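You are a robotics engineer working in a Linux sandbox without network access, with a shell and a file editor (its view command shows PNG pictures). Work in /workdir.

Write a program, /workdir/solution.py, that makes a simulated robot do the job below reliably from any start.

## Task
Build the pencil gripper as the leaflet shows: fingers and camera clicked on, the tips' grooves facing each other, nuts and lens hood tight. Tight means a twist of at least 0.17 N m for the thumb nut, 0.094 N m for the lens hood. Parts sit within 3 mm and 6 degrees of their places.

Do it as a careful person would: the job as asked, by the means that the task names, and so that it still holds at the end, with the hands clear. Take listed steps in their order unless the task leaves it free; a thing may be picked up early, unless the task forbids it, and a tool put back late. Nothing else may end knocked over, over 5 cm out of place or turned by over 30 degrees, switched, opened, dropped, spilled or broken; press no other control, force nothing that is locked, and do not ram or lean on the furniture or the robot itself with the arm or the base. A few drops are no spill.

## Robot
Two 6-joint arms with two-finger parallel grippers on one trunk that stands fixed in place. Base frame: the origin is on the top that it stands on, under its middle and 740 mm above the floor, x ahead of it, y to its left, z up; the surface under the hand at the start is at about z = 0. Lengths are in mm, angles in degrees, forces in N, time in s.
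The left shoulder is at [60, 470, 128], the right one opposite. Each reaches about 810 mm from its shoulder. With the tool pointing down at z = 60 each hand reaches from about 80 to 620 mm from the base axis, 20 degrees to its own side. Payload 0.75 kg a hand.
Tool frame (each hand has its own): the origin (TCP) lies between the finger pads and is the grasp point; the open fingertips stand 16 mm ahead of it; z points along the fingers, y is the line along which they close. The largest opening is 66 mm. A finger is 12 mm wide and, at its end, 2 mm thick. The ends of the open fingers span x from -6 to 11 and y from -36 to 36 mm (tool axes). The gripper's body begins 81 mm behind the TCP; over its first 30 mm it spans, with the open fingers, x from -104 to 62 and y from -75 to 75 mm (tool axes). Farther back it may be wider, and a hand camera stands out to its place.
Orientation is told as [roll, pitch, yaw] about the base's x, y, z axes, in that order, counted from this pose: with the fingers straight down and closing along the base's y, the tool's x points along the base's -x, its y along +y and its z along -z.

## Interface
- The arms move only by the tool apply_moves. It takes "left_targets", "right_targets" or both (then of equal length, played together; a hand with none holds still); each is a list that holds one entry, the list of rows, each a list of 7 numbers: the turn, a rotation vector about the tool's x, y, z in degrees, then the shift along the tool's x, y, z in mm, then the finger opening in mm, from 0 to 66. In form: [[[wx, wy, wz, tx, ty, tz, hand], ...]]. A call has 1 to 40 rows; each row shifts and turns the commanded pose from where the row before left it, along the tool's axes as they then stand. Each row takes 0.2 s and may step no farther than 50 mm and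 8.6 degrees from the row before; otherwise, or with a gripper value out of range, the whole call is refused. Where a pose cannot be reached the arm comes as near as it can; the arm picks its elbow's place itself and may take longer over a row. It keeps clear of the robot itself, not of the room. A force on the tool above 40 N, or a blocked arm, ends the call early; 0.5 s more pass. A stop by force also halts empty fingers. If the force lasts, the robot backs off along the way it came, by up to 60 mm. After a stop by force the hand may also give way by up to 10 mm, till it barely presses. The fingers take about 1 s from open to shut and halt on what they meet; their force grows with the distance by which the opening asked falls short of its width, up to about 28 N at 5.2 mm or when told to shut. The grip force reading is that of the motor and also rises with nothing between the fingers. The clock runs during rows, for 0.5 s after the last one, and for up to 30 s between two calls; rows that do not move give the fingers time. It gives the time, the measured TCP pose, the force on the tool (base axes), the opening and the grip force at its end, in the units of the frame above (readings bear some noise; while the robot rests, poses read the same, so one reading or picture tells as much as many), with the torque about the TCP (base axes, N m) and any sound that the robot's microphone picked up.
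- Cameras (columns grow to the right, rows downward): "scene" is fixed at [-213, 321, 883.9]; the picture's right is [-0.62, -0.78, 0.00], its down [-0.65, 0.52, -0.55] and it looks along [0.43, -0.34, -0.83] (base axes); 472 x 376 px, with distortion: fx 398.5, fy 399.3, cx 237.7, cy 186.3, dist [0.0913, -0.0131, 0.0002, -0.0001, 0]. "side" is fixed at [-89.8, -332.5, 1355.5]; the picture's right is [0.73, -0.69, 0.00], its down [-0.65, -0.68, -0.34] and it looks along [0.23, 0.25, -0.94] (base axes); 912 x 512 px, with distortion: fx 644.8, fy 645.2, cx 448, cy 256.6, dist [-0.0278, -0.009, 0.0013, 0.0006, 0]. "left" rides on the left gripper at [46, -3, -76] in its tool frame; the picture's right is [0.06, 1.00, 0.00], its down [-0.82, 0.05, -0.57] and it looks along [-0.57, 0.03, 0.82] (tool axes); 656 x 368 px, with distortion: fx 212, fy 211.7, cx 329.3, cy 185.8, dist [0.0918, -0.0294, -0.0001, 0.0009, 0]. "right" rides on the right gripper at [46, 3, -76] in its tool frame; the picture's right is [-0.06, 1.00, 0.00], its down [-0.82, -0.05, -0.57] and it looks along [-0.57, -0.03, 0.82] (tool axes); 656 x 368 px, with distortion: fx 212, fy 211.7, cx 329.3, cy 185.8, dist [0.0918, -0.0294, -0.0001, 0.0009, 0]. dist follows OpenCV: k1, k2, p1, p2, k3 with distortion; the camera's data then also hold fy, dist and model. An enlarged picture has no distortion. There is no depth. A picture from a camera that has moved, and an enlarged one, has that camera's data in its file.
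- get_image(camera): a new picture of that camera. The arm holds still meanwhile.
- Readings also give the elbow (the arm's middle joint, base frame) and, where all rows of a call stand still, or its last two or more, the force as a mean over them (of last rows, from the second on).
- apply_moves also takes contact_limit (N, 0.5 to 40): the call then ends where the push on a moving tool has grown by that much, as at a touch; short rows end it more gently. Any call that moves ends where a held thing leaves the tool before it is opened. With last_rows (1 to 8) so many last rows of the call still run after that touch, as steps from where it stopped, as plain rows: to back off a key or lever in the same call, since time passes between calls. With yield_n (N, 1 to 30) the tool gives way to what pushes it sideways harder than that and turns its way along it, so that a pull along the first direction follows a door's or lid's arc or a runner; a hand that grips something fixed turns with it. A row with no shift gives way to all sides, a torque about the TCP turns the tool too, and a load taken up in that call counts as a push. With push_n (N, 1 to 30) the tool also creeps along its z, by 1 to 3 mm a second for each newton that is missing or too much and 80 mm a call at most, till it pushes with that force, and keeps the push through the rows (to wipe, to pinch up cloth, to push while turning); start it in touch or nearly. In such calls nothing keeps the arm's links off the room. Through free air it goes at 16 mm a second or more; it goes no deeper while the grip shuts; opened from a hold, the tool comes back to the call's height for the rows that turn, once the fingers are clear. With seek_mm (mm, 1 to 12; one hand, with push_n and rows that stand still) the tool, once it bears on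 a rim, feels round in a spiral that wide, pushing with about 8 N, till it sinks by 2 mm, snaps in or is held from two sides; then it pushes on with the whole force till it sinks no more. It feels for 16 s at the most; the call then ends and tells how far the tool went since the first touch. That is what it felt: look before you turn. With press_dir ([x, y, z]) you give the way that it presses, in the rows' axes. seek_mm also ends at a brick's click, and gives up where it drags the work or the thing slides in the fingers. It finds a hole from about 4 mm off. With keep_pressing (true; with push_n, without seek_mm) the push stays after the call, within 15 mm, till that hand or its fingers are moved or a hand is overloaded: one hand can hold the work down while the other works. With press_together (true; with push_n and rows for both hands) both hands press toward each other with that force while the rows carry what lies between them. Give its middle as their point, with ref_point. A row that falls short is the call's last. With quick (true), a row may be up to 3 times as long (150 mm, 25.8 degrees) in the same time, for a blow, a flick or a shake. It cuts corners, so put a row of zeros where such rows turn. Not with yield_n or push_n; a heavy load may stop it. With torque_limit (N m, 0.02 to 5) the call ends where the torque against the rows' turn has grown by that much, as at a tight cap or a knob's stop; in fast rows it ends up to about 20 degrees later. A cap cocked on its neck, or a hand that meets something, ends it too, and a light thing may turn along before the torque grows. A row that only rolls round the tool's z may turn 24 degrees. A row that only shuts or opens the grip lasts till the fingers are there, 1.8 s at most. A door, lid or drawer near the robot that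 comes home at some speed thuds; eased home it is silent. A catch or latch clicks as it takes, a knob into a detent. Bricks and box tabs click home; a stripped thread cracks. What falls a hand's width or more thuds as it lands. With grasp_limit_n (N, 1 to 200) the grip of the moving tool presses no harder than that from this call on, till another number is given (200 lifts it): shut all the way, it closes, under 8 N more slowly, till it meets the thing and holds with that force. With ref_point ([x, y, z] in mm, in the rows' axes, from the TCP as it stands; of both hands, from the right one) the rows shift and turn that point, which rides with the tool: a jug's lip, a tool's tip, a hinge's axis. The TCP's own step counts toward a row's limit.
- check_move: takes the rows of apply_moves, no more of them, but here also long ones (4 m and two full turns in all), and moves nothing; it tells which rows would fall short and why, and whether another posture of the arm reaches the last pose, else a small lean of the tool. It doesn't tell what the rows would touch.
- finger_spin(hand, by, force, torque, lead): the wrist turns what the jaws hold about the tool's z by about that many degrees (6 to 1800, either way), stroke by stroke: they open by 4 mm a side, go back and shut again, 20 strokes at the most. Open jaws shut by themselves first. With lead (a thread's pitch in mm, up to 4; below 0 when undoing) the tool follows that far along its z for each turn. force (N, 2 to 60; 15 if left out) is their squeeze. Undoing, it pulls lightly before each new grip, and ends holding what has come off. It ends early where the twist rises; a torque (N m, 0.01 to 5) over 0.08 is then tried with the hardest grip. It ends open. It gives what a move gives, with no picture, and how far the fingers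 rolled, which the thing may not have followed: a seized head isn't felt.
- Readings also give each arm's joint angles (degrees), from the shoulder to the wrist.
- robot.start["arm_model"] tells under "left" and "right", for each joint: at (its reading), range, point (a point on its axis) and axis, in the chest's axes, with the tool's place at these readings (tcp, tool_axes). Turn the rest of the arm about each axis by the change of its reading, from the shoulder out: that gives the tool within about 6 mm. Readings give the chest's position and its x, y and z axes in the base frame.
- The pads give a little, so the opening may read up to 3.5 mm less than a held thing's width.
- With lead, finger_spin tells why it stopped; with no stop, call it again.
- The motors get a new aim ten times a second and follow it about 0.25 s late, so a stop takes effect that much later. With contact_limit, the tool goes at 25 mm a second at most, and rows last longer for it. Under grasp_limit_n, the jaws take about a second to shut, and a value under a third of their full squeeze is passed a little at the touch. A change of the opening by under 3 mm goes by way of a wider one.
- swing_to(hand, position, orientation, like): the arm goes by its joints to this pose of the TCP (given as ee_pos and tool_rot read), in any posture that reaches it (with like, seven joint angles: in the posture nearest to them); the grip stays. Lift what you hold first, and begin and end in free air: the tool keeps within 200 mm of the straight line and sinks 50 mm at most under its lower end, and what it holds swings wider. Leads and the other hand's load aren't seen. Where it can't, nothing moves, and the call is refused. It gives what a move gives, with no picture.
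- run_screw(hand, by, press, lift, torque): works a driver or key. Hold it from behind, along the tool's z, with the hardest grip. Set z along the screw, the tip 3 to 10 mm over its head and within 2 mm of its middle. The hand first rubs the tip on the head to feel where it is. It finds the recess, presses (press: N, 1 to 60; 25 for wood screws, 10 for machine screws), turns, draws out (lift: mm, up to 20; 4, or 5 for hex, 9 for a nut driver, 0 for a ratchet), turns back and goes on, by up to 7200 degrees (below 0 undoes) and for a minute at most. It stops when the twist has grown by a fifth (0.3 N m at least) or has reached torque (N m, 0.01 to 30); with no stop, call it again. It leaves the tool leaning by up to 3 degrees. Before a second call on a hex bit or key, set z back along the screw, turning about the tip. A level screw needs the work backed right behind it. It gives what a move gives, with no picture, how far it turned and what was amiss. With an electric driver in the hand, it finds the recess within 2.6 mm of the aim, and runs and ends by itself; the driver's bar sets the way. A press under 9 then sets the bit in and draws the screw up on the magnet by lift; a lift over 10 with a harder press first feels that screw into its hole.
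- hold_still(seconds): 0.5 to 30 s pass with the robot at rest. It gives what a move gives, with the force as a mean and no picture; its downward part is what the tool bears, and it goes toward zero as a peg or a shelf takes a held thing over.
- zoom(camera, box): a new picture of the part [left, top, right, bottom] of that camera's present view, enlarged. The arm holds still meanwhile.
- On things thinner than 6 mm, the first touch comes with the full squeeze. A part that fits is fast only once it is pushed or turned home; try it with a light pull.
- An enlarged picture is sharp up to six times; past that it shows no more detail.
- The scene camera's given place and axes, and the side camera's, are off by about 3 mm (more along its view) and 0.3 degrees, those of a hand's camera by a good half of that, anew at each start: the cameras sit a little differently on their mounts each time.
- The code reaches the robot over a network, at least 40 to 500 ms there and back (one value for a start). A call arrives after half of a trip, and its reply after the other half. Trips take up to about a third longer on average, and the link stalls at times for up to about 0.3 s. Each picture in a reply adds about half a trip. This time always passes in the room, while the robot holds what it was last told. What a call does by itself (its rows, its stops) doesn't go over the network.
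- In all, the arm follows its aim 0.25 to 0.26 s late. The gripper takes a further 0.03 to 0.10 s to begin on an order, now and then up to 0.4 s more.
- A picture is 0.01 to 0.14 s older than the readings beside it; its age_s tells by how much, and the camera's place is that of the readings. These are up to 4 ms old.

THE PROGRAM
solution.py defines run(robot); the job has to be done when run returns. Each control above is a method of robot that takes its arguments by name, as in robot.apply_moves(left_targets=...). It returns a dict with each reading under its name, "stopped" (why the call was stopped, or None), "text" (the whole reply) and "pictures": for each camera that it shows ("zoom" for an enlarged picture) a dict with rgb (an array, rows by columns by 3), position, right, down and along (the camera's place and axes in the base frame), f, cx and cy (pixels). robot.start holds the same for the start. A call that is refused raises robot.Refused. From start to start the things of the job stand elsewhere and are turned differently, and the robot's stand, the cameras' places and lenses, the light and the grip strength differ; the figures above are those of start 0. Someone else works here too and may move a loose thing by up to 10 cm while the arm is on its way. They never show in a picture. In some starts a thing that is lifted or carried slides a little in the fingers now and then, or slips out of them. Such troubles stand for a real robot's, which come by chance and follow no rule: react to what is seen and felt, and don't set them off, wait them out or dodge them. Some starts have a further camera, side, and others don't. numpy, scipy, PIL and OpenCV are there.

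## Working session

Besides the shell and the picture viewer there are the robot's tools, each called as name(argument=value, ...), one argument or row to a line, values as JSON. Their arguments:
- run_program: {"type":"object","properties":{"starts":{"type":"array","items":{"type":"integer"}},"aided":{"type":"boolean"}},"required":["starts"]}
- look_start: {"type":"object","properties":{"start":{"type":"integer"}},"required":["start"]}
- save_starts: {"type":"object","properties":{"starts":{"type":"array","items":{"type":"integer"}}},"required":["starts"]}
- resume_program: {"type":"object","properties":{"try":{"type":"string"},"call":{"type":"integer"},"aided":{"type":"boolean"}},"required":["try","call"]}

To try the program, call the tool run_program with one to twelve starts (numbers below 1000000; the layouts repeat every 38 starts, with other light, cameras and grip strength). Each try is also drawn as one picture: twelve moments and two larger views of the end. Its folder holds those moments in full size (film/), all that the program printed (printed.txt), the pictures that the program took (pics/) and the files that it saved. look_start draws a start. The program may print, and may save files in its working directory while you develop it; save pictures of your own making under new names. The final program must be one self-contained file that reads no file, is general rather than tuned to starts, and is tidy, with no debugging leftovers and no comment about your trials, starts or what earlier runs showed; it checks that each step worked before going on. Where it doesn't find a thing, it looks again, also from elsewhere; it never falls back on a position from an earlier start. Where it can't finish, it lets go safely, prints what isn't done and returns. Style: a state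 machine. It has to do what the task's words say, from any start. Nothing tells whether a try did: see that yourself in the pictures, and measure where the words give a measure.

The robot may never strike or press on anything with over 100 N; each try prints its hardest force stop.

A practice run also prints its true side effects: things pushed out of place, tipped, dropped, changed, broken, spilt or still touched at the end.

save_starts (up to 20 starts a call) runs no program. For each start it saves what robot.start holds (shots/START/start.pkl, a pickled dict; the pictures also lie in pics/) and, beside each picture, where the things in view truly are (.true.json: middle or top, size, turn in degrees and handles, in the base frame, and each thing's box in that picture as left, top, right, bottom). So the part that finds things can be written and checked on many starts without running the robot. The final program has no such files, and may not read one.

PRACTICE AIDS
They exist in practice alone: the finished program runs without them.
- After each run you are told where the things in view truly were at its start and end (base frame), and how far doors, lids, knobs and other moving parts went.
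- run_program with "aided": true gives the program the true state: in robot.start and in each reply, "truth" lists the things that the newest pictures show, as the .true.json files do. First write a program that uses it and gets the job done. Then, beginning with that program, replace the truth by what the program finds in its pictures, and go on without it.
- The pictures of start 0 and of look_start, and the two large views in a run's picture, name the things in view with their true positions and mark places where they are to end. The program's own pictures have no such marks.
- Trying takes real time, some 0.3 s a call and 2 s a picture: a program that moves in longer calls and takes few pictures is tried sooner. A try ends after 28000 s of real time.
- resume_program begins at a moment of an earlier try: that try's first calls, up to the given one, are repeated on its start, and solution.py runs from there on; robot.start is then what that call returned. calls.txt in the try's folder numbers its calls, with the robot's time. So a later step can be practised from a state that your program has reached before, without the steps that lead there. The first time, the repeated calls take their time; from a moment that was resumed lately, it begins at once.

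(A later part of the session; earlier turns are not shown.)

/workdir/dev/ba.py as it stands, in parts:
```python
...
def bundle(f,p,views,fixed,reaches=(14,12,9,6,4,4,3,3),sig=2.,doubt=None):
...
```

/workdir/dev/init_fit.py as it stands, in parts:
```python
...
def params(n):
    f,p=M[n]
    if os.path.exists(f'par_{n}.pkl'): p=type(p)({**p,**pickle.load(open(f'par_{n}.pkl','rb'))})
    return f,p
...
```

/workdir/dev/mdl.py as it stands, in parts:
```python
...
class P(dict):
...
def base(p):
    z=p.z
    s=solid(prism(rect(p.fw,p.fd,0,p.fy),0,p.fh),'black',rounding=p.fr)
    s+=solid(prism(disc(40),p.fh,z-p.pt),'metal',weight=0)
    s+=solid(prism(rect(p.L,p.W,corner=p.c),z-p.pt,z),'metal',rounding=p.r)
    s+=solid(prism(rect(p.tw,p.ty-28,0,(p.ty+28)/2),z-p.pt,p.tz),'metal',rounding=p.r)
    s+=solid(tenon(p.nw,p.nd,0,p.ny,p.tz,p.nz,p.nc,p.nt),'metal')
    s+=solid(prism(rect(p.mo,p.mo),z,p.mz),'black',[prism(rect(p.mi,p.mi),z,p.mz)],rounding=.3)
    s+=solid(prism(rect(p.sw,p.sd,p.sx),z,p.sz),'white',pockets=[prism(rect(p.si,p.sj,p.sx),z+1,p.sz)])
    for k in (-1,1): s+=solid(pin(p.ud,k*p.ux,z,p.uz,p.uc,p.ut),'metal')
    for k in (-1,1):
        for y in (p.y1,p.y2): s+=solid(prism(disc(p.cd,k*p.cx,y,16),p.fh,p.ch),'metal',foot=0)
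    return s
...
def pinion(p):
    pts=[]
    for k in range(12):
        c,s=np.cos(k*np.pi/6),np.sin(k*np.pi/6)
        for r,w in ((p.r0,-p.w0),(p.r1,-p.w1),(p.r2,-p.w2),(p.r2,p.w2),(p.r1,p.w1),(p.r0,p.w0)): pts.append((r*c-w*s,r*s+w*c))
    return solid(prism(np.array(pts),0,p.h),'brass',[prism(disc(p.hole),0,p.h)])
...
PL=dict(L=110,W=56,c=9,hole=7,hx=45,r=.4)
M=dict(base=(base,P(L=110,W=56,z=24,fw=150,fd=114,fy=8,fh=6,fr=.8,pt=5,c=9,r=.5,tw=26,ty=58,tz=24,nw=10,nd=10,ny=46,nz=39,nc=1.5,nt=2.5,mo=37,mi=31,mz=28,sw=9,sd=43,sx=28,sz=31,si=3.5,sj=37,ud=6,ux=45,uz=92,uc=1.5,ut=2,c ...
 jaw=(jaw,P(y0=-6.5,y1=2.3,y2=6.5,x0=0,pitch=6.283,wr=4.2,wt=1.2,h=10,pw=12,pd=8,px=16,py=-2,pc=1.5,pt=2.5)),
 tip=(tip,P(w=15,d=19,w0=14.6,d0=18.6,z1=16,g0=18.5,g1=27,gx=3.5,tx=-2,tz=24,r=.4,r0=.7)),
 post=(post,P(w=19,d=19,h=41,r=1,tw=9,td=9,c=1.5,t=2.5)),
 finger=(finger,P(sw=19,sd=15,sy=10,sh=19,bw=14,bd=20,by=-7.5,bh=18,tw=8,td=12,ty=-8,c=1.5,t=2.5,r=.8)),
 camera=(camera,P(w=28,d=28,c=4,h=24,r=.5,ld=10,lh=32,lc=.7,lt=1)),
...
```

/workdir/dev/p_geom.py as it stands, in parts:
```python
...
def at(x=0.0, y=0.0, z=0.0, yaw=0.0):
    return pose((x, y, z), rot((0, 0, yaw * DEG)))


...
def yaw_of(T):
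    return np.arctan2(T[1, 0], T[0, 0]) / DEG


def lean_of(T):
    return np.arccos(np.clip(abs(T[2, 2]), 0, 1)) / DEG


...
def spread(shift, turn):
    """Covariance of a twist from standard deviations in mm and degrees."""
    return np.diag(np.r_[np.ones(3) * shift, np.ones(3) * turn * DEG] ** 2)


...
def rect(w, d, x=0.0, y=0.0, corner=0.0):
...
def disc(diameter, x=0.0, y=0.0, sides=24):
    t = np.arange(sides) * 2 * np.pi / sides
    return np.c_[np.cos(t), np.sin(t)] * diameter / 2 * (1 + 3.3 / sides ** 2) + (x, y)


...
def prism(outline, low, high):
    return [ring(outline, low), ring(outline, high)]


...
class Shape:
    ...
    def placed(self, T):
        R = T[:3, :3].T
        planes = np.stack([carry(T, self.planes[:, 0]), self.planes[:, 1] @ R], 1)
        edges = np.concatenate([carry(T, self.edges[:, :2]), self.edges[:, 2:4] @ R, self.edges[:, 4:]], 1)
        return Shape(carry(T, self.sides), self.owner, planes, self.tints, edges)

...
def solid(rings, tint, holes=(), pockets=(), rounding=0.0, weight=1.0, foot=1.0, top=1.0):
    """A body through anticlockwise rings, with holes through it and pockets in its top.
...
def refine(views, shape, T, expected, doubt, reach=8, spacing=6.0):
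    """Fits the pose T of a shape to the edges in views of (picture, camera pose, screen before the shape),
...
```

View /workdir/start0/pics/000_scene.png

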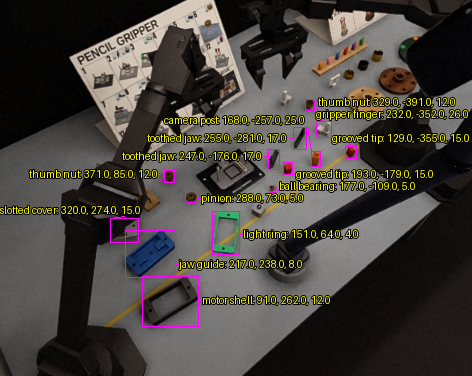

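View /workdir/start0/pics/000_side.png

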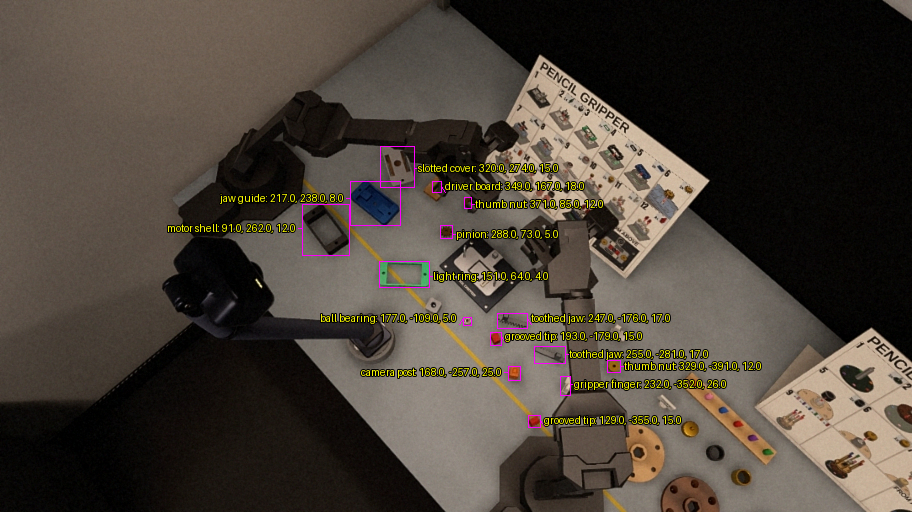

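View /workdir/start0/pics/000_right.png

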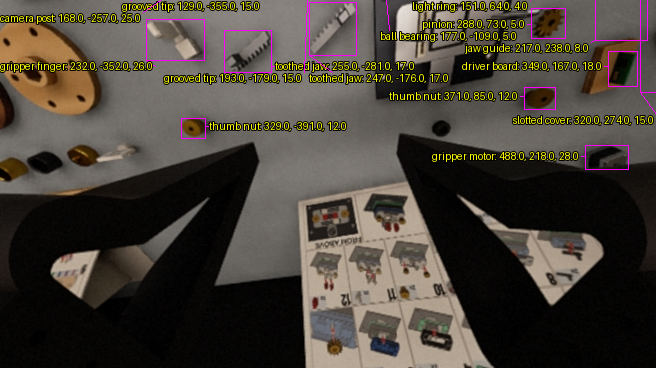

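```bash
cd /workdir; cat dev/gba.py dev/init_fit.py dev/mkviews.py dev/u.py; cat solution.py | head -80; python -c "
from PIL import Image
im=Image.open('dev/leaflet.png');print(im.size);im.thumbnail((1900,1900));im.save('/tmp/leaf.png')"
```

```text
from ba import *
R=pickle.load(open('rel.pkl','rb'))
keys=list(POSE);W={k:POSE[k].copy() for k in keys}
PC=[[pic(f) for f in v['pics']] for v in V]
mask={}
for s in('left','right'):
    g=np.percentile([p[0].rgb.mean(2) for p,v in zip(PC,V) if v['side']==s],85,axis=0)<45
    g=g.astype(np.uint8);g[235:]=1;mask[s]=cv2.dilate(cv2.morphologyEx(g,cv2.MORPH_CLOSE,np.ones((45,45))),np.ones((7,7)))
for k in keys:
    if k[0] in('base','camera','hood') or k[1]==402:
        Ts=[PC[i][1].read@R[i] for i,v in enumerate(V) if (v['name'],v['X'][0])==k and i not in(55,59)]
        print(k,[round(yaw_of(T)) for T in Ts])
W['base',272]=at(266,-55,0,-89);W['camera',144]=at(144,-38,0,yaw_of(PC[57][1].read@R[57])-5);W['finger',402]=at(394,-348,0,yaw_of(PC[41][1].read@R[41])-5)
PAR={n:params(n)[1] for n in M}
FX=dict(base='ch tz pt',jaw='y0',finger='sy',cover='L W',guide='L W',ring='L W',shell='L W')
KEY={n:[k for k in PAR[n] if k not in FX.get(n,'').split()] for n in M}
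use=[i for i in range(len(V)) if i not in(55,59)]
# camera correction E_i: true = read @ E
E={}
if os.path.exists('gba.pkl'): E,W,PAR=pickle.load(open('gba.pkl','rb'))
else:
  for i in use:
    v=V[i];k=(v['name'],v['X'][0]);scene=sum(M[q[0]][0](PAR[q[0]]).placed(W[q]) for q in keys if norm(W[q][:2,3]-W[k][:2,3])<260)
    p=PC[i][0];c=carry(W[k],[0,0,15]);cc=carry(inv(p.read)@PC[i][1].read@R[i],[0,0,15]);best=None
    for y in ((3,6) if v['side']=='right' else (-1,2)):
        T=inv(p.read)@at(yaw=y);T=pose(cc-carry(T,c))@T;T=T@pose(c);S=scene.placed(pose(-c))
        F=refine([(p,np.eye(4),None)],S,T,T,spread(3,3),10,4);F=refine([(p,np.eye(4),None)],S,F.T,T,spread(3,3),6,4)
        if best is None or F.quality>best.quality: best=F
    E[i]=inv(p.read)@inv(best.T@pose(-c))
oW={k:3*j for j,k in enumerate(keys)};o=3*len(keys);oP={}
for n in M: oP[n]=o;o+=len(KEY[n])
N=o
for far,shape in eval(sys.argv[1]):
    S={n:M[n][0](PAR[n]) for n in M};SS={n:[M[n][0](P(PAR[n],**{k:PAR[n][k]+.01})) for k in KEY[n]] for n in M} if shape else None
    D={}
    for i in use:
        v=V[i];me=(v['name'],v['X'][0]);D[i]=[]
        for j,pc in enumerate(PC[i]):
            C=pc.read@E[i]
            for k in keys:
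                if norm(W[k][:2,3]-C[:2,3])>330 or (j and k!=me): continue
                T=inv(C)@W[k];pts,al,w,(e,t)=outline(S[k[0]],T,pc,None,4 if j else 3)
                if len(pts)<5: continue
                px,nr=edge_normals(pc,T,pts,al);off,cl=edges_across(pc,px,nr,int(min(20,far*(pc.f/400 if j else .6)))+1)
                if j==0: w=w*(1-mask[v['side']][px[:,1].astype(int),px[:,0].astype(int)])*.6
                J=edge_slopes(pc,T,pts,nr);Jc=-J@adjoint(inv(T));cols=list(range(oW[k],oW[k]+3));Jg=J[:,[0,1,5]]
                if j and shape:
                    Jg=np.c_[Jg,np.array([((pc.project(pts_of(s,T,e,t))-px)*nr).sum(1)/.01 for s in SS[k[0]]]).T];cols+=list(range(oP[k[0]],oP[k[0]]+len(KEY[k[0]])))
                D[i].append((Jc,Jg,np.array(cols),off,cl,w,off.shape[1]//2))
    X={i:np.zeros(6) for i in use};y=np.zeros(N)
    for div in (2,2,3,3,4,5):
        pr=np.ones(N)*4.;b=np.zeros(N)
        for k in keys:
            if not(k[0] in('base','camera','hood') or k[1]==402):
                pr[oW[k]:oW[k]+3]=[30,30,3/DEG**2];b[oW[k]:oW[k]+3]=pr[oW[k]:oW[k]+3]*twist_between(W[k],POSE[k])[[0,1,5]]
            else: pr[oW[k]:oW[k]+3]=[.05,.05,100]
        for n in M:
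            for j,k in enumerate(KEY[n]):
                if k in('r','r0','fr'): pr[oP[n]+j]=30;b[oP[n]+j]=30*(M[n][1][k]-PAR[n][k])
        A=np.diag(pr);keep={};Q={}
        for i in use:
            H=np.linalg.inv(spread(5,2));B=np.zeros((6,N));g=np.zeros(6);q=[]
            for Jc,Jg,cols,off,cl,w,rr in D[i]:
                m=cl*np.exp(-.5*((off-(Jc@X[i]+Jg@y[cols])[:,None])/max(.6,rr/div))**2);tot=m.sum(1);aim=(m*off).sum(1)/(tot+1e-9);w_=w*tot/(tot+.15)/4
                H+=Jc.T@(Jc*w_[:,None]);B[:,cols]+=Jc.T@(Jg*w_[:,None]);g+=Jc.T@(w_*aim);A[np.ix_(cols,cols)]+=Jg.T@(Jg*w_[:,None]);b[cols]+=Jg.T@(w_*aim);q.append((m.max(1)@w,w.sum()))
            Hi=np.linalg.inv(H);A-=B.T@Hi@B;b-=B.T@Hi@g;keep[i]=Hi,B,g;q=np.sum(q,0);Q[i]=q[0]/q[1]
        y=np.linalg.solve(A,b)
        for i,(Hi,B,g) in keep.items(): X[i]=Hi@(g-B@y)
    for i in use: E[i]=twisted(E[i],X[i])
    for k in keys: d=y[oW[k]:oW[k]+3];W[k]=W[k]@at(d[0],d[1],0,d[2]/DEG)
    for n in M:
        for j,k in enumerate(KEY[n]): PAR[n][k]=float(PAR[n][k]+y[oP[n]+j])
    print(far,'%.3f'%np.mean(list(Q.values())),[i for i in Q if Q[i]<.4])
pickle.dump((E,W,PAR),open('gba.pkl','wb'))
for i in use: R[i]=inv(PC[i][1].read@E[i])@W[V[i]['name'],V[i]['X'][0]]
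pickle.dump(R,open('rel.pkl','wb'))
for n in M: pickle.dump(dict(PAR[n]),open(f'par_{n}.pkl','wb'));print(n,' '.join(f'{k}={PAR[n][k]:.2f}' for k in KEY[n]))
print([(k[0],*W[k][:2,3].round(1).tolist(),round(float(yaw_of(W[k])),1)) for k in keys if k[0] in('base','camera','hood') or k[1]==402])
from vis import *
from mdl import M
import pickle,sys,os,time
V=pickle.load(open('views.pkl','rb'))
POSE={('base',272):at(264,-55,0,-90),('jaw',247):at(247,-176,0,-59),('jaw',255):at(255,-281,0,113),('tip',193):at(193,-179,0,-21),('post',168):at(168,-257,0,127),('finger',232):at(232,-352,0,-75),('finger',402):at(394,-348,0,0),('nut',329):at(329,-391,0,-73),('bearing',177):at(177,-109),('camera',144):at(144,-38,0,0),('hood',372):at(389,-36),('motor',488):at(488,218,0,-159),('board',349):at(349,167,0,-83),('pinion',288):at(288,73,0,64),('cover',320):at(320,274,0,-117),('guide',217):at(217,238,0,-84),('shell',91):at(91,262,0,-96),('ring',151):at(151,64,0,135)}
def params(n):
    f,p=M[n]
    if os.path.exists(f'par_{n}.pkl'): p=type(p)({**p,**pickle.load(open(f'par_{n}.pkl','rb'))})
    return f,p
if __name__=='__main__':
    R=pickle.load(open('rel.pkl','rb')) if os.path.exists('rel.pkl') else {}
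    ims=[]
    for n in sys.argv[1:]:
        f,p=params(n);S=f(p);c=(S.corners().min(0)+S.corners().max(0))/2
        for i,v in enumerate(V):
            if v['name']!=n: continue
            t0=time.time()
            pc=pic(v['pics'][1]);W=POSE[n,v['X'][0]];C=[]
            yaws=np.arange(-12,13,3) if not (n=='camera' or v['X'][0]==402) else np.arange(0,90 if n=='camera' else 360,6)
            if n in('nut','hood','bearing'): yaws=[0]
            for y in yaws:
                T=inv(pc.read)@W@at(yaw=y)
                C+=[(s,shifted_in_view(pc,T,d,c)) for s,d in slide(pc,S,T,min(200,25*pc.f/160),shrink=4)]
            C.sort(key=lambda e:-e[0]);best=None
            for s,T in C[:4]:
                D=spread(10,[3,3,.01 if n in('nut','hood','bearing') else 5]);F=refine([(pc,np.eye(4),None)],S,T,T,D,16);F=refine([(pc,np.eye(4),None)],S,F.T,T,D,8)
                if best is None or F.quality>best.quality: best=F
            R[i]=best.T;d=twist_between(inv(pc.read)@W,best.T)
            print(n,i,'%.2f %.2f'%(C[0][0],best.quality),d[:3].round(1),(d[3:]/DEG).round(1),'%.1fs'%(time.time()-t0))
    pickle.dump(R,open('rel.pkl','wb'))
from u import *
from lib0 import *
from anq import qread
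import glob,sys
T=[('base',[272,-55,25]),('jaw',[247,-176,15]),('jaw',[255,-281,15]),('tip',[193,-179,15]),('post',[168,-257,25]),('finger',[232,-352,26]),('finger',[402,-322,26]),('nut',[329,-391,12]),('bearing',[177,-109,5]),('camera',[144,-24,14]),('hood',[372,-38,8]),('motor',[488,218,28]),('board',[349,167,15]),('pinion',[288,73,5]),('cover',[320,274,15]),('guide',[217,238,8]),('shell',[91,262,12]),('ring',[151,64,4])]
V=[]
for run in sys.argv[1:]:
    L=pickle.load(open(run+'/log.pkl','rb'))
    for f in sorted(glob.glob(run+'/pics/*.png'))[4:]:
        kind=f.split('_')[-1][:-4]
        if kind=='zoom': V[-1]['pics'].append(f);continue
        p=loadpic(f)
        def dd(e):
            t,r=e;return np.linalg.norm(np.array(r[kind+'_ee_pos'])+rpy2R(r[kind+'_tool_rot'])@[46,0,-76]-p['position'])+100*np.linalg.norm(rpy2R(r[kind+'_tool_rot'])@[-.57,0,.82]-p['along'])
        t,r=min(L,key=dd);R=rpy2R(t[3]);c=np.array(t[2])+R@[46,0,-76]
        def off(X):
            d=R.T@(np.array(X)-c);return abs(d[1])+min(abs(np.linalg.norm(d)-k) for k in (135,165,160,190,180,210))+abs(d[0]/d[2]+.2)*20
        n,X=min(T,key=lambda e:off(e[1]))
        V.append(dict(name=n,X=X,side=kind,r=r,cmd=t[2:4],pics=[f]))
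pickle.dump(V,open('views.pkl','wb'))
print([(n,sum(v['name']==n for v in V)) for n in {t[0] for t in T}])
import json, numpy as np, cv2
from PIL import Image
def loadpic(path):
    path=path[:-4] if path.endswith('.png') else path
    p=json.load(open(path+'.json'))
    for k in ('position','right','down','along','dist'):
        if k in p: p[k]=np.array(p[k],float)
    p['rgb']=np.array(Image.open(path+'.png').convert('RGB'))
    return p
def ray(p,u,v):
    x=np.array([[[u,v]]],float)
    K=np.array([[p['f'],0,p['cx']],[0,p.get('fy',p['f']),p['cy']],[0,0,1]])
    n=cv2.undistortPoints(x,K,p.get('dist',np.zeros(5)))[0,0]
    d=p['right']*n[0]+p['down']*n[1]+p['along']
    return d/np.linalg.norm(d)
def onz(p,u,v,z=0):
    d=ray(p,u,v); return p['position']+d*(z-p['position'][2])/d[2]
def tri(obs):
    A=np.zeros((3,3));b=np.zeros(3)
    for p,u,v in obs:
        d=ray(p,u,v);M=np.eye(3)-np.outer(d,d);A+=M;b+=M@p['position']
    return np.linalg.solve(A,b)
import numpy as np, cv2, pickle
from scipy.spatial.transform import Rotation as Rot
from PIL import Image
R0=np.diag([-1.,1.,-1.])
def rpy2R(rpy): return Rot.from_euler('xyz',rpy,degrees=True).as_matrix()@R0
def R2rpy(R): return Rot.from_matrix(R@R0).as_euler('xyz',degrees=True)
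LOG=[]
def log(tag,r):
    LOG.append((tag,{k:v for k,v in r.items() if k!='pictures'}))
    pickle.dump(LOG,open('log.pkl','wb'))
class Arm:
    def __init__(s,robot,side):
        s.robot=robot;s.side=side;s.upd(robot.start);s.p=s.mp.copy();s.R=s.mR.copy();s.open=66
    def upd(s,r):
        s.r=r;s.mp=np.array(r[s.side+'_ee_pos']);s.mR=rpy2R(r[s.side+'_tool_rot'])
    def rows(s,p,R,op,step=30,ang=7,n=None):
        rv=Rot.from_matrix(s.R.T@R).as_rotvec(degrees=True)
        n=n or max(1,int(np.ceil(max(np.linalg.norm(p-s.p)/step,np.linalg.norm(rv)/ang))))
        out=[];Rc=s.R
        for i in range(n):
            out.append([*map(float,rv/n),*map(float,Rc.T@(p-s.p)/n),float(op)])
            Rc=Rc@Rot.from_rotvec(rv/n,degrees=True).as_matrix()
        return out
    def go(s,p=None,R=None,op=None,step=30,ang=7,n=None,hold=0,**kw):
        p=s.p if p is None else np.array(p,float);R=s.R if R is None else R;op=s.open if op is None else op
        rows=s.rows(p,R,op,step,ang,n)+[[0,0,0,0,0,0,float(op)]]*hold
        for i in range(0,len(rows),40):
            r=s.robot.apply_moves(**{s.side+'_targets':[rows[i:i+40]]},**kw)
        s.p=p;s.R=R;s.open=op;s.upd(r);log(('go',s.side,p.tolist(),R2rpy(R).tolist(),op,kw),r)
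        return r
def project(p,X):
    d=np.asarray(X,float)-p['position']
    x=d@p['right']/(d@p['along']);y=d@p['down']/(d@p['along'])
    k=p.get('dist',np.zeros(5));r2=x*x+y*y;f=1+k[0]*r2+k[1]*r2*r2
    xd=x*f+2*k[2]*x*y+k[3]*(r2+2*x*x);yd=y*f+k[2]*(r2+2*y*y)+2*k[3]*x*y
    return np.stack([p['f']*xd+p['cx'],p.get('fy',p['f'])*yd+p['cy']],-1)
def Rz(a): c,s=np.cos(a),np.sin(a); return np.array([[c,-s,0],[s,c,0],[0,0,1]])
def Ry(a): c,s=np.cos(a),np.sin(a); return np.array([[c,0,s],[0,1,0],[-s,0,c]])
UP=np.hypot(59.5,300);UPA=np.arctan2(59.5,300)
def fk(side,q):
    s=1 if side=='right' else -1;q=np.radians(q)
    A=Rz(s*q[0]);B=A@Ry(q[1]+q[2]);R=B@Rz(s*q[3])@Ry(q[4])@Rz(s*q[5])
    return np.array([60,-470*s,128])+A@Ry(q[1])@[59.5,0,300]+300*B[:,2]+200*R[:,2],R
def ik(side,p,R):
    s=1 if side=='right' else -1
    w=p-200*R[:,2]-[60,-470*s,128];az=np.arctan2(w[1],w[0]);r=np.hypot(w[0],w[1]);d=np.hypot(r,w[2])
    if d>UP+300-1: return None
    a=np.arctan2(r,w[2])-np.arccos((UP**2+d*d-300**2)/(2*UP*d));e=np.pi-np.arccos((UP**2+300**2-d*d)/(2*UP*300))
    M=(Rz(az)@Ry(a+e)).T@R
    q=np.degrees([s*az,a-UPA,e+UPA,s*np.arctan2(M[1,2],M[0,2]),np.arccos(M[2,2]),s*np.arctan2(M[2,1],-M[2,0])])
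    if (q<[-173,-102,4,-173,-103,-173]).any() or (q>[173,69,176,173,124,173]).any(): return None
    return q
import json
def viewpose(side,X,tilt,yaw,dist,dirn=-0.27):
    R=Rz(np.radians(yaw))@rpy2R([0,-tilt,0])
    d=np.array([dirn,0,1]);d/=np.linalg.norm(d)
    p=X-R@d*dist-R@np.array([46,0,-76])
    return p,R
def safe(side,p,R):
    if ik(side,p,R) is None: return False
    for x in (-104,0,62):
        for y in (-75,75):
            for z in (-81,-150,-230):
                P=p+R@[x,y,z]
                if P[2]<60 or np.hypot(P[0],P[1])<70: return False
                if -330<P[1]<180 and P[0]>440+0.55*P[2]: return False
                if np.hypot(P[0]-60,abs(P[1])-470)<170: return False
    return True
def blob(pic,X):
    u,v=project(pic,X);im=cv2.GaussianBlur(pic['rgb'],(0,0),1).astype(float)
    yy,xx=np.mgrid[:im.shape[0],:im.shape[1]];near=np.hypot(xx-u,yy-v)<50
    bg=np.median(im[near&(im.sum(2)>120)],axis=0)
    m=((np.abs(np.log((im+10)/(bg+10))).max(2)>.3)).astype(np.uint8)
    n,lab,st,c=cv2.connectedComponentsWithStats(cv2.morphologyEx(m,cv2.MORPH_CLOSE,np.ones((5,5))))
    ok=[i for i in range(1,n) if 80<st[i,4]<5000 and np.hypot(*(c[i]-[u,v]))<45]
    if not ok: return u,v
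    i=min(ok,key=lambda i:np.hypot(*(c[i]-[u,v])));return st[i,0]+st[i,2]/2,st[i,1]+st[i,3]/2
def run(robot):
    arms={s:Arm(robot,s) for s in ('left','right')}
    home={'left':[280,420,250],'right':[280,-420,250]}
(3780, 2673)
```

View /tmp/leaf.png

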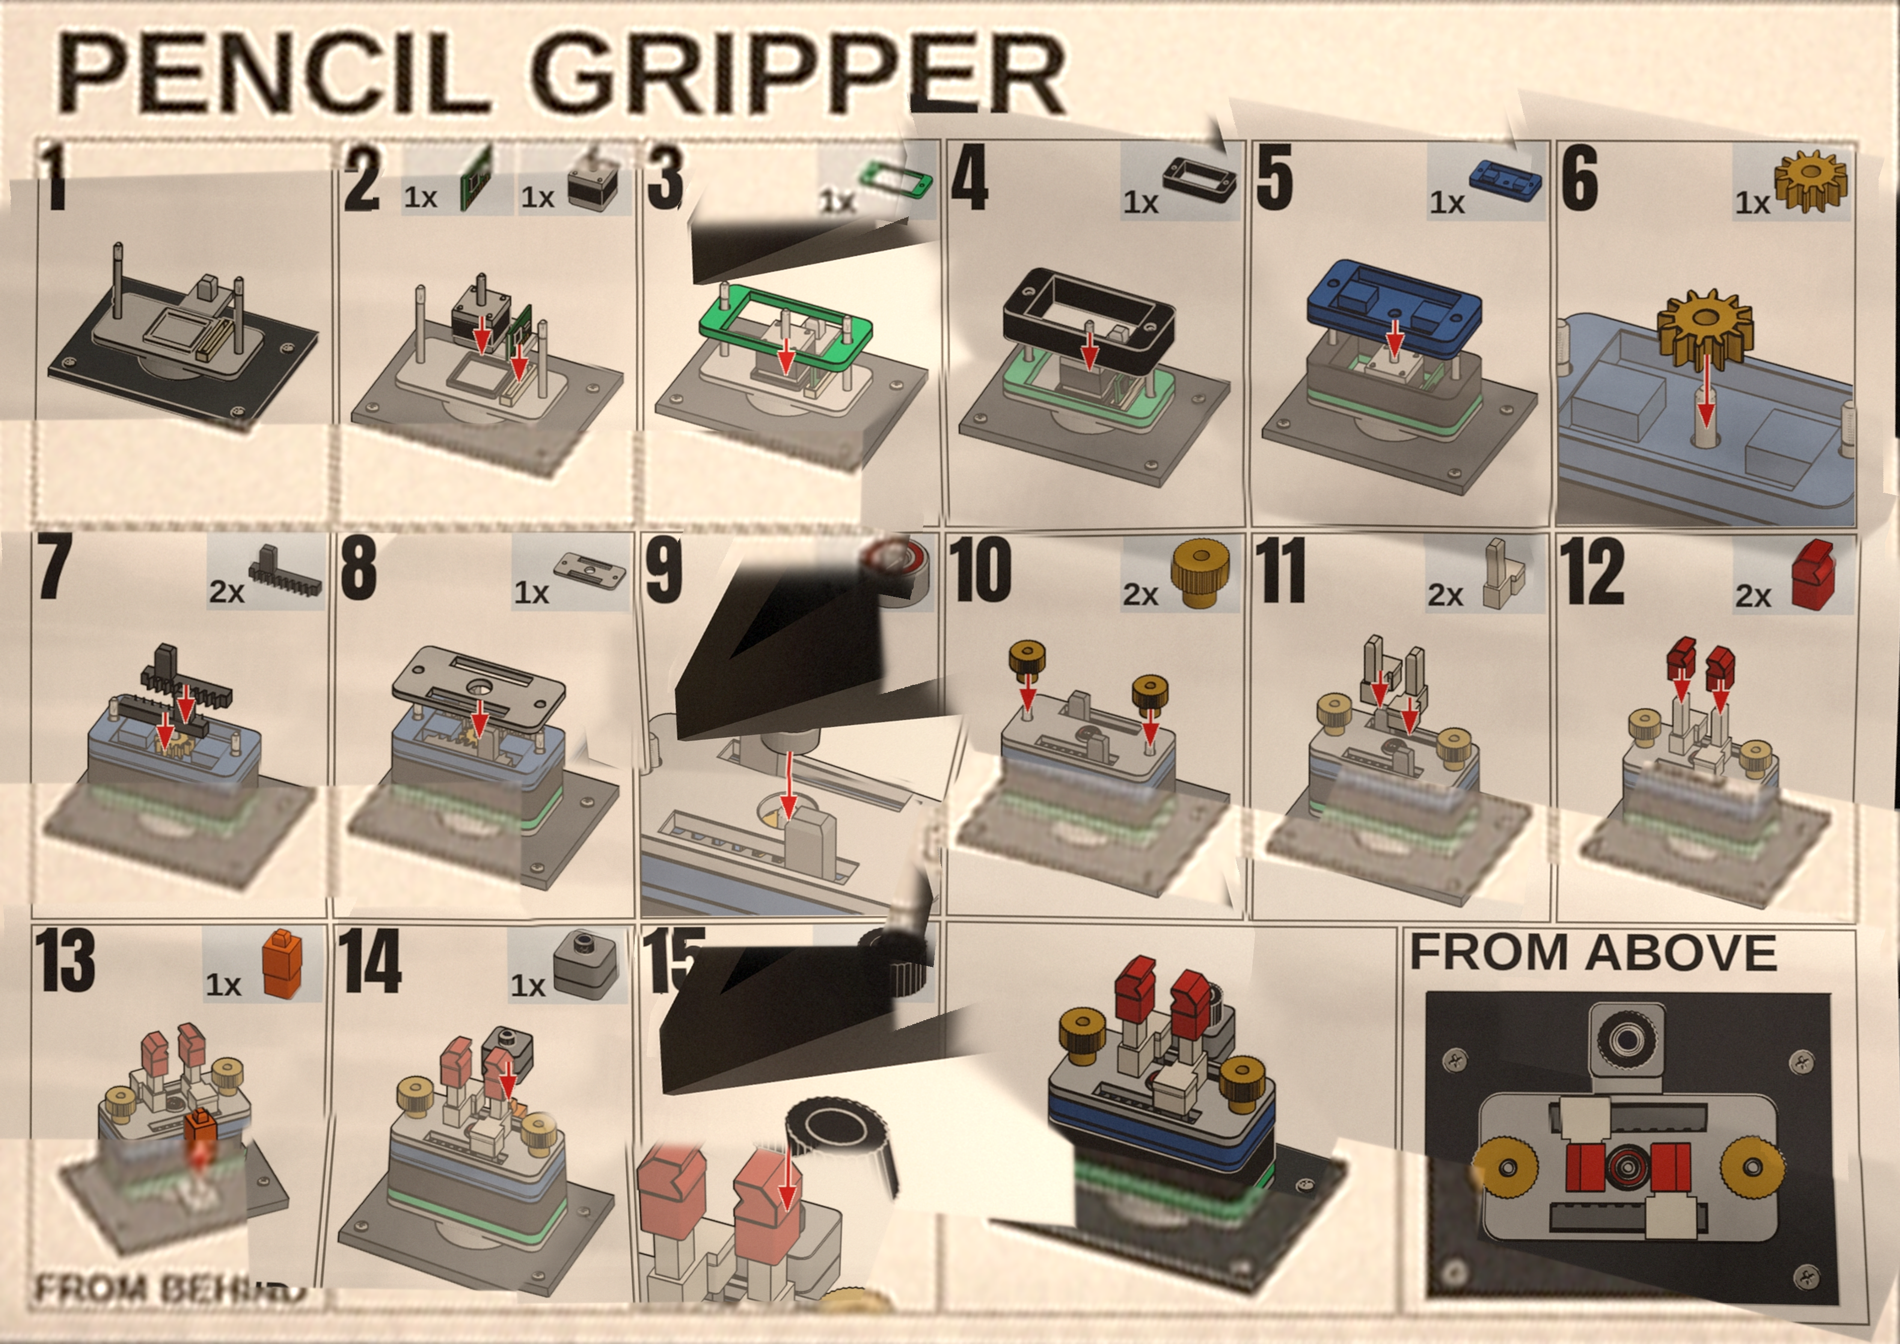

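```bash
cd /workdir/dev; cat ba.py; cat show.py; python -c "
import pickle
from mdl import *
for n in M:
    p=pickle.load(open(f'par_{n}.pkl','rb'));print(n,' '.join(f'{k}={v:.2f}' for k,v in p.items()))
V=pickle.load(open('views.pkl','rb'))
print([(i,v['name'],v['side'][0]) for i,v in enumerate(V)])
print(V[0]['r'].keys())
"; python - <<'E'
import pickle
s=pickle.load(open('/workdir/shots/0/start.pkl','rb'))
print(s['arm_model'])
E
```

```text
from init_fit import *
from mdl import P
def pts_of(S,T,e,t,rim=None):
    seen=S.placed(T);a,b,n1,n2,x=seen.edges[e].transpose(1,0,2)
    P_=a+(b-a)*t[:,None];al=unit(b-a);mid=unit(n1+n2);g=unit(np.cross(al,P_));g*=np.sign((g*mid).sum(1))[:,None]
    rim=((n1*a).sum(1)<0)!=((n2*a).sum(1)<0)
    return P_+x[:,:1]*(np.where(rim[:,None],g,mid)-mid*np.sqrt(2/np.maximum(1+(n1*n2).sum(1),.2))[:,None])
def bundle(f,p,views,fixed,reaches=(14,12,9,6,4,4,3,3),sig=2.,doubt=None):
    # views: list of dict(T=pose of body before first camera, pics=[Picture], scr=None|Shape)
    keys=[k for k in p if k not in fixed];p=P(p);p0=np.array([p[k] for k in keys],float)
    for far in reaches:
        S=f(p);SS=[f(P(p,**{k:p[k]+.01})) for k in keys];D=[]
        for v in views:
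            d=[]
            for pc in v['pics']:
                C=inv(pc.read)@v['pics'][0].read;T=C@v['T']
                pts,al,w,(e,t)=outline(S,T,pc,v.get('scr'),4)
                if len(pts)==0: continue
                px,nr=edge_normals(pc,T,pts,al);off,cl=edges_across(pc,px,nr,far)
                Jp=np.array([((pc.project(pts_of(s,T,e,t))-px)*nr).sum(1)/.01 for s in SS]).reshape(len(keys),len(pts)).T
                d.append((edge_slopes(pc,T,pts,nr),Jp,off,cl,w))
            D.append([np.concatenate(x) for x in zip(*d)])
        X=[np.zeros(6) for v in views];y=np.zeros(len(keys));cur=np.array([p[k] for k in keys])
        for blur in np.maximum(.6,far/np.array([2,2,3,3,4,4,5,5])):
            pr=np.array([.3 if k in('r','r0','fr') else sig for k in keys])**-2.
            A=np.diag(pr);b=(p0-cur)*pr;keep=[];Q=[]
            for (J,Jp,off,cl,w),x in zip(D,X):
                m=cl*np.exp(-.5*((off-(J@x+Jp@y)[:,None])/blur)**2);tot=m.sum(1);aim=(m*off).sum(1)/(tot+1e-9);W=w*tot/(tot+.15)/4
                H=J.T@(J*W[:,None])+np.linalg.inv(spread(5,2) if doubt is None else doubt);Hi=np.linalg.inv(H);B=J.T@(Jp*W[:,None]);g=J.T@(W*aim)
                A+=Jp.T@(Jp*W[:,None])-B.T@Hi@B;b+=Jp.T@(W*aim)-B.T@Hi@g;keep.append((Hi,B,g));Q.append(m.max(1)@w/w.sum())
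            y=np.linalg.solve(A,b);X=[Hi@(g-B@y) for Hi,B,g in keep]
        for k,d in zip(keys,y): p[k]=float(p[k]+d)
        for v,x in zip(views,X): v['T']=twisted(v['T'],x)
    sd=np.sqrt(np.diag(np.linalg.inv(A)))
    print(' '.join(f'{k}={p[k]:.2f}'+('?' if s>.15 else '') for k,s in zip(keys,sd)));print('   q',np.round(Q,2))
    return p
FIX=dict(base='z pt ch tz',jaw='y0',tip='',post='',finger='sy',camera='w',nut='',bearing='h',hood='d',motor='',board='',pinion='h',cover='L W kw kd',guide='L W',ring='L W',shell='L W')
if __name__=='__main__':
    R=pickle.load(open('rel.pkl','rb'))
    for n in sys.argv[1:]:
        f,p=params(n);I=[i for i,v in enumerate(V) if v['name']==n and i not in(55,59)]
        views=[dict(T=R[i],pics=[pic(x) for x in V[i]['pics'][1:]]) for i in I]
        print(n,end=': ');p=bundle(f,p,views,FIX[n].split())
        for i,v in zip(I,views): R[i]=v['T']
        pickle.dump(dict(p),open(f'par_{n}.pkl','wb'))
    pickle.dump(R,open('rel.pkl','wb'))
from init_fit import *
R=pickle.load(open('rel.pkl','rb'));ims=[]
w=int(sys.argv[1])
for a in sys.argv[2:]:
    i=int(a);f,p=params(V[i]['name']);pc=pic(V[i]['pics'][1])
    ims.append(label(overlay(pc,[(f(p),R[i])])[::-1,::-1][:,328-w//2:328+w//2],i))
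sheet(ims,1400//w)
base L=110.00 W=56.00 z=28.00 fw=150.45 fd=116.25 fy=7.94 fh=6.87 fr=1.00 pt=6.44 c=7.92 r=0.50 tw=25.99 ty=60.86 tz=27.67 nw=10.12 nd=10.09 ny=48.18 nz=43.79 nc=1.51 nt=2.29 mo=36.97 mi=31.05 mz=32.48 sw=9.29 sd=42.70 sx=28.09 sz=35.45 si=3.05 sj=36.96 ud=5.80 ux=46.14 uz=92.94 uc=0.91 ut=1.56 cd=9.03 cx=64.24 y1=-40.12 y2=40.13 ch=9.00
jaw y0=-6.50 y1=2.24 y2=6.64 x0=0.07 pitch=6.28 wr=4.03 wt=1.11 h=9.79 pw=11.99 pd=8.95 px=16.06 py=-2.23 pc=1.47 pt=2.49
tip w=14.64 d=18.32 w0=14.32 d0=18.19 z1=15.69 g0=19.15 g1=26.97 gx=4.30 tx=-2.09 tz=24.05 r=0.32 r0=0.76
post w=18.82 d=18.60 h=40.12 r=1.13 tw=8.91 td=8.89 c=1.45 t=2.16
finger sw=18.93 sd=15.74 sy=10.00 sh=16.70 bw=12.08 bd=19.36 by=-7.26 bh=16.63 tw=7.98 td=11.98 ty=-8.99 c=1.46 t=2.26 r=0.89
camera w=28.27 d=28.24 c=4.41 h=23.97 r=0.40 ld=11.39 lh=30.69 lc=1.17 lt=0.97
nut bd=13.60 bh=12.16 d=23.70 hole=6.60
bearing d=15.43 h=9.30 hole=7.31 r=0.31 ro=15.22 ri=7.61
hood d=19.73 h=12.58 hole=11.26
motor w=29.77 z1=6.03 z2=23.64 h=30.20 r=1.24 sd=5.87 c=4.33 t=2.44
board t=2.45 ct=1.52 cw=9.93 cy=-6.97 c0=13.98 c1=26.95 mt=1.81 mw=9.95 my=8.00 m0=17.81 m1=21.84 hw=40.12 hd=56.10 hh=12.58 r=0.47
pinion r0=9.36 r1=12.02 r2=12.02 w0=1.28 w1=1.96 w2=1.91 h=9.52 hole=7.25
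cover L=110.00 W=56.00 c=8.48 hole=6.78 hx=46.05 r=0.28 sw=57.74 sd=10.61 sy=19.08 bd=16.73 kw=70.09 kd=40.28
guide L=110.00 W=56.00 c=7.81 hole=6.64 hx=46.16 r=0.44 fz=5.08 ch=8.01 ww=76.43 wd=48.45 bx=17.20 bd=18.80 bz=14.81
ring L=110.00 W=56.00 c=8.15 hole=6.31 hx=45.98 r=0.58 ww=75.89 wd=48.05
shell L=110.00 W=56.00 c=8.25 hole=7.01 hx=45.90 r=0.45 ww=76.08 wd=48.15
[(0, 'base', 'r'), (1, 'base', 'r'), (2, 'base', 'r'), (3, 'base', 'r'), (4, 'base', 'r'), (5, 'base', 'r'), (6, 'base', 'r'), (7, 'base', 'r'), (8, 'base', 'r'), (9, 'base', 'r'), (10, 'jaw', 'r'), (11, 'jaw', 'r'), (12, 'jaw', 'r'), (13, 'jaw', 'r'), (14, 'jaw', 'r'), (15, 'jaw', 'r'), (16, 'jaw', 'r'), (17, 'jaw', 'r'), (18, 'jaw', 'r'), (19, 'jaw', 'r'), (20, 'jaw', 'r'), (21, 'jaw', 'r'), (22, 'jaw', 'r'), (23, 'jaw', 'r'), (24, 'tip', 'r'), (25, 'tip', 'r'), (26, 'tip', 'r'), (27, 'tip', 'r'), (28, 'tip', 'r'), (29, 'post', 'r'), (30, 'post', 'r'), (31, 'post', 'r'), (32, 'post', 'r'), (33, 'post', 'r'), (34, 'post', 'r'), (35, 'finger', 'r'), (36, 'finger', 'r'), (37, 'finger', 'r'), (38, 'finger', 'r'), (39, 'finger', 'r'), (40, 'finger', 'r'), (41, 'finger', 'r'), (42, 'finger', 'r'), (43, 'finger', 'r'), (44, 'nut', 'r'), (45, 'nut', 'r'), (46, 'nut', 'r'), (47, 'nut', 'r'), (48, 'nut', 'r'), (49, 'nut', 'r'), (50, 'bearing', 'r'), (51, 'bearing', 'r'), (52, 'bearing', 'r'), (53, 'bearing', 'r'), (54, 'bearing', 'r'), (55, 'camera', 'r'), (56, 'camera', 'r'), (57, 'camera', 'r'), (58, 'camera', 'r'), (59, 'hood', 'r'), (60, 'hood', 'r'), (61, 'hood', 'r'), (62, 'hood', 'r'), (63, 'hood', 'r'), (64, 'motor', 'l'), (65, 'motor', 'l'), (66, 'motor', 'l'), (67, 'motor', 'l'), (68, 'motor', 'l'), (69, 'board', 'l'), (70, 'board', 'l'), (71, 'board', 'l'), (72, 'board', 'l'), (73, 'board', 'l'), (74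, 'board', 'l'), (75, 'board', 'l'), (76, 'board', 'l'), (77, 'pinion', 'l'), (78, 'pinion', 'l'), (79, 'pinion', 'l'), (80, 'pinion', 'l'), (81, 'pinion', 'l'), (82, 'pinion', 'l'), (83, 'pinion', 'l'), (84, 'cover', 'l'), (85, 'cover', 'l'), (86, 'cover', 'l'), (87, 'cover', 'l'), (88, 'cover', 'l'), (89, 'guide', 'l'), (90, 'guide', 'l'), (91, 'guide', 'l'), (92, 'guide', 'l'), (93, 'guide', 'l'), (94, 'guide', 'l'), (95, 'shell', 'l'), (96, 'ring', 'l'), (97, 'ring', 'l'), (98, 'ring', 'l'), (99, 'ring', 'l'), (100, 'ring', 'l'), (101, 'base', 'l'), (102, 'base', 'l'), (103, 'base', 'l'), (104, 'base', 'l'), (105, 'base', 'l'), (106, 'base', 'l')]
dict_keys(['stopped', 'text', 't', 'left_ee_pos', 'left_tool_rot', 'left_contact_force', 'left_mean force', 'left_wrist_torque', 'left_gripper_width', 'left_grasp_force', 'left_joint angles', 'left_elbow', 'right_ee_pos', 'right_tool_rot', 'right_contact_force', 'right_mean force', 'right_wrist_torque', 'right_gripper_width', 'right_grasp_force', 'right_joint angles', 'right_elbow', "right joints allow a turn about the tool's z of", 'chest position', 'chest axes'])
{'left': {'at': [62.52, 34.5, 0.0, 34.29, 0.0, 112.05, 62.43], 'range': [[-175.0, 175.0], [-104.0, 70.0], [0.0, 0.0], [2.0, 178.0], [-175.0, 175.0], [-105.0, 126.0], [-175.0, 175.0]], 'point': [[60.0, 470.0, -48.0], [60.0, 470.0, 0.0], [60.0, 470.0, 0.0], [161.0, 275.7, 213.5], [247.1, 110.3, 285.9], [290.1, 27.6, 322.1], [289.4, 28.9, 217.4]], 'axis': [[0.0, 0.0, -1.0], [0.8872, 0.4614, 0.0], [0.0, 0.0, 0.0], [0.8872, 0.4614, 0.0], [-0.4301, 0.8271, -0.3618], [0.8872, 0.4614, 0.0], [0.0067, -0.013, 0.9999]], 'slides': [False, False, False, False, False, False, False], 'tcp': [288.8, 30.2, 122.4], 'tool_axes': [[-1.0, 0.0007, 0.0059], [0.0008, 0.9999, 0.013], [-0.0059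, 0.013, -0.9999]]}, 'right': {'at': [49.45, 2.18, 0.0, 82.78, 0.11, 95.61, 49.27], 'range': [[-175.0, 175.0], [-104.0, 70.0], [0.0, 0.0], [2.0, 178.0], [-175.0, 175.0], [-105.0, 126.0], [-175.0, 175.0]], 'point': [[60.0, -470.0, -48.0], [60.0, -470.0, 0.0], [60.0, -470.0, 0.0], [106.1, -416.1, 297.6], [235.6, -264.7, 315.1], [300.4, -189.1, 323.9], [299.6, -189.7, 219.2]], 'axis': [[0.0, 0.0, 1.0], [-0.7598, 0.6501, 0.0], [0.0, 0.0, 0.0], [-0.7598, 0.6501, 0.0], [0.6476, 0.7569, 0.0879], [-0.7599, 0.65, 0.0018], [-0.0078, -0.0063, -1.0]], 'slides': [False, False, False, False, False, False, False], 'tcp': [298.9, -190.3, 124.2], 'tool_axes': [[-1.0, -0.0025, 0.007], [-0.0025, 1.0, -0.0063], [-0.007, -0.0063, -1.0]]}}
```

```bash
cd /workdir/dev; cat > fixp.py <<'E'
from ba import *
E_,W,PAR=pickle.load(open('gba.pkl','rb'))
R=pickle.load(open('rel.pkl','rb'))
f=M['pinion'][0];p=P(r0=9.4,r1=12,r2=13.9,w0=1.25,w1=1.24,w2=.5,h=10,hole=7);S=f(p)
views=[]
for i in range(77,84):
    pc=pic(V[i]['pics'][1]);res=[]
    for y in range(0,30,3):
        T=inv(pc.read@E_[i])@at(288,73,0,64+y);F=refine([(pc,np.eye(4),None)],S,T,T,spread(3,[1,1,2]),10)
        res.append((F.quality,y,F.T))
    q,y,T=max(res,key=lambda e:e[0]);print(i,round(q,2),y,yaw_of(pc.read@E_[i]@T));views.append(dict(T=T,pics=[pic(x) for x in V[i]['pics'][1:]]))
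p=bundle(f,p,views,['h'],reaches=(5,4,4,3,3))
pickle.dump(dict(p),open('par_pinion.pkl','wb'))
for i,v in zip(range(77,84),views): R[i]=v['T']
pickle.dump(R,open('rel.pkl','wb'))
E
python fixp.py; python show.py 340 77 78 79 80 81 82 83
```

```text
77 0.62 18 78.53723630164285
78 0.71 12 78.73406480963959
79 0.26 0 63.5055370900081
80 0.75 15 78.68014022272418
81 0.78 12 78.36363403221281
82 0.27 24 86.63012674331601
83 0.77 12 78.90275679608979
r0=9.09 r1=11.71 r2=13.70 w0=1.06 w1=0.98 w2=0.49 hole=7.30
   q [0.72 0.69 0.19 0.6  0.59 0.18 0.63]
```

View /tmp/v.png

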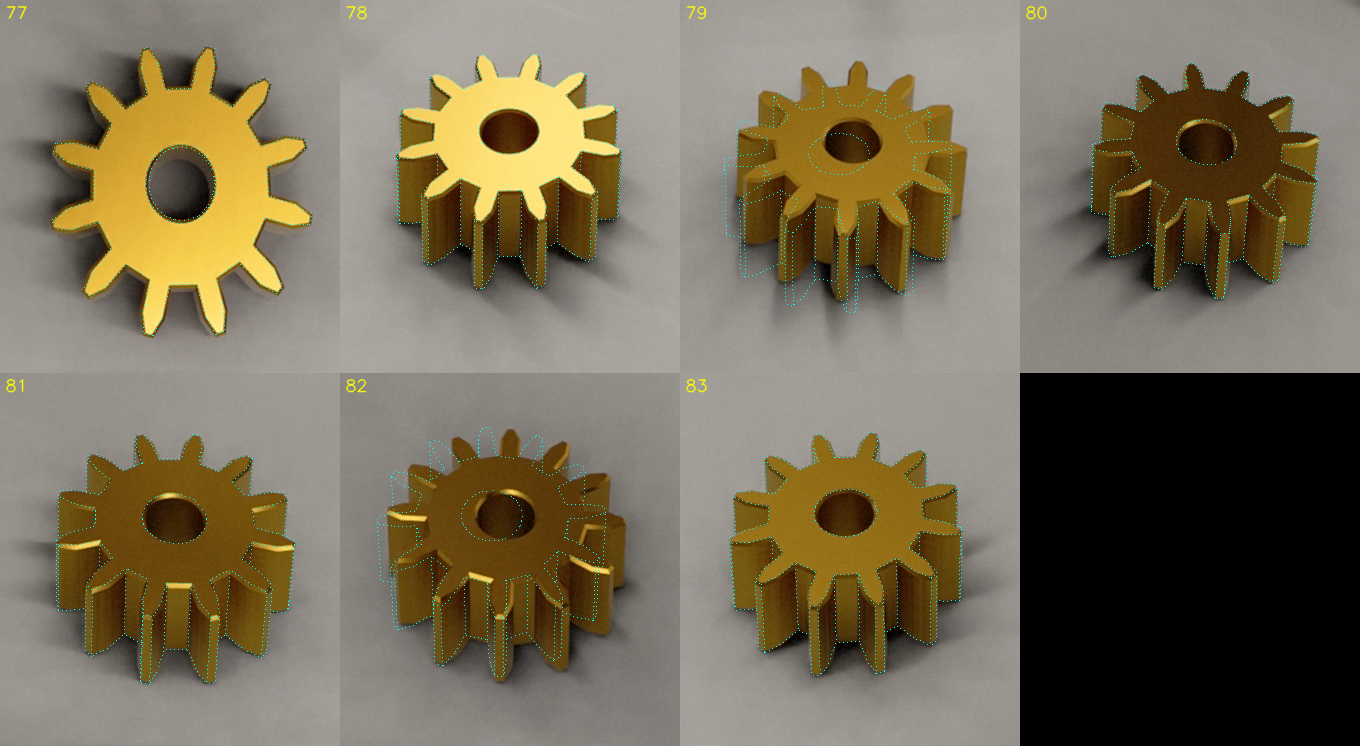

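```bash
cd /workdir/dev; python - <<'E'
import re
s=open('mdl.py').read()
s=s.replace("c,s=np.cos(k*np.pi/6),np.sin(k*np.pi/6)","c,s=np.cos((k+.5)*np.pi/6),np.sin((k+.5)*np.pi/6)")
s=s.replace("""    for k in (-1,1):
        for y in (p.y1,p.y2): s+=solid(prism(disc(p.cd,k*p.cx,y,16),p.fh,p.ch),'metal',foot=0)
    return s""","""    for k in (-1,1):
        for y in (p.y1,p.y2): s+=solid(prism(disc(p.cd,k*p.cx,y,16),p.fh,p.ch),'metal',foot=0)
    return s.placed(at(z=p.dz))""").replace("s=solid(prism(rect(p.fw,p.fd,0,p.fy),0,p.fh),'black',rounding=p.fr)","s=solid(prism(rect(p.fw,p.fd,0,p.fy),-p.dz,p.fh),'black',rounding=p.fr,foot=0)").replace("P(L=110,W=56,z=24,","P(dz=1,L=110,W=56,z=24,")
open('mdl.py','w').write(s)
import pickle
from ba import *
E,W,PAR=pickle.load(open('gba.pkl','rb'));R=pickle.load(open('rel.pkl','rb'))
for n in('base','pinion'): PAR[n]=params(n)[1]
PAR['bearing'].update(ro=13.4,ri=9.6);PAR['motor'].update(c=1,t=1.6)
W['pinion',288]=at(288,73,0,64)
Ws=[]
for i,v in enumerate(V):
    if v['name']=='base':
        T=pic(v['pics'][1]).read@E[i]@R[i];print(i,T[:3,3].round(1),round(yaw_of(T),1),round(lean_of(T),1))
print(W['base',272])
pickle.dump((E,W,PAR),open('gba2.pkl','wb'))
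E
```

```text
0 [270.2 -50.2  -6.9] -89.9 0.1
1 [271.6 -52.4  -6.3] -90.1 0.1
2 [272.3 -47.5  -6.8] -89.8 0.1
3 [269.5 -46.4  -6.9] -89.9 0.1
4 [268.1 -48.7  -6. ] -90.1 0.4
5 [269.7 -51.   -7.5] -90.0 0.3
6 [270.3 -50.7  -7.2] -89.9 0.1
7 [270.5 -49.6  -7. ] -89.8 0.1
8 [270.2 -49.1  -7.7] -89.9 0.3
9 [272.4 -46.1  -6.3] -89.7 0.2
101 [267.3 -51.8  -6.5] -89.9 0.2
102 [269.3 -53.5  -6.9] -89.9 0.1
103 [271.6 -52.4  -6.4] -90.0 0.1
104 [270.4 -49.6  -7.4] -90.0 0.2
105 [269.7 -49.3  -7. ] -89.9 0.2
106 [271.7 -53.7  -6. ] -90.2 0.1
[[ 1.66624962e-03  9.99998612e-01  0.00000000e+00  2.69948617e+02]
 [-9.99998612e-01  1.66624962e-03  0.00000000e+00 -5.01090287e+01]
 [ 0.00000000e+00  0.00000000e+00  1.00000000e+00  0.00000000e+00]
 [ 0.00000000e+00  0.00000000e+00  0.00000000e+00  1.00000000e+00]]
```

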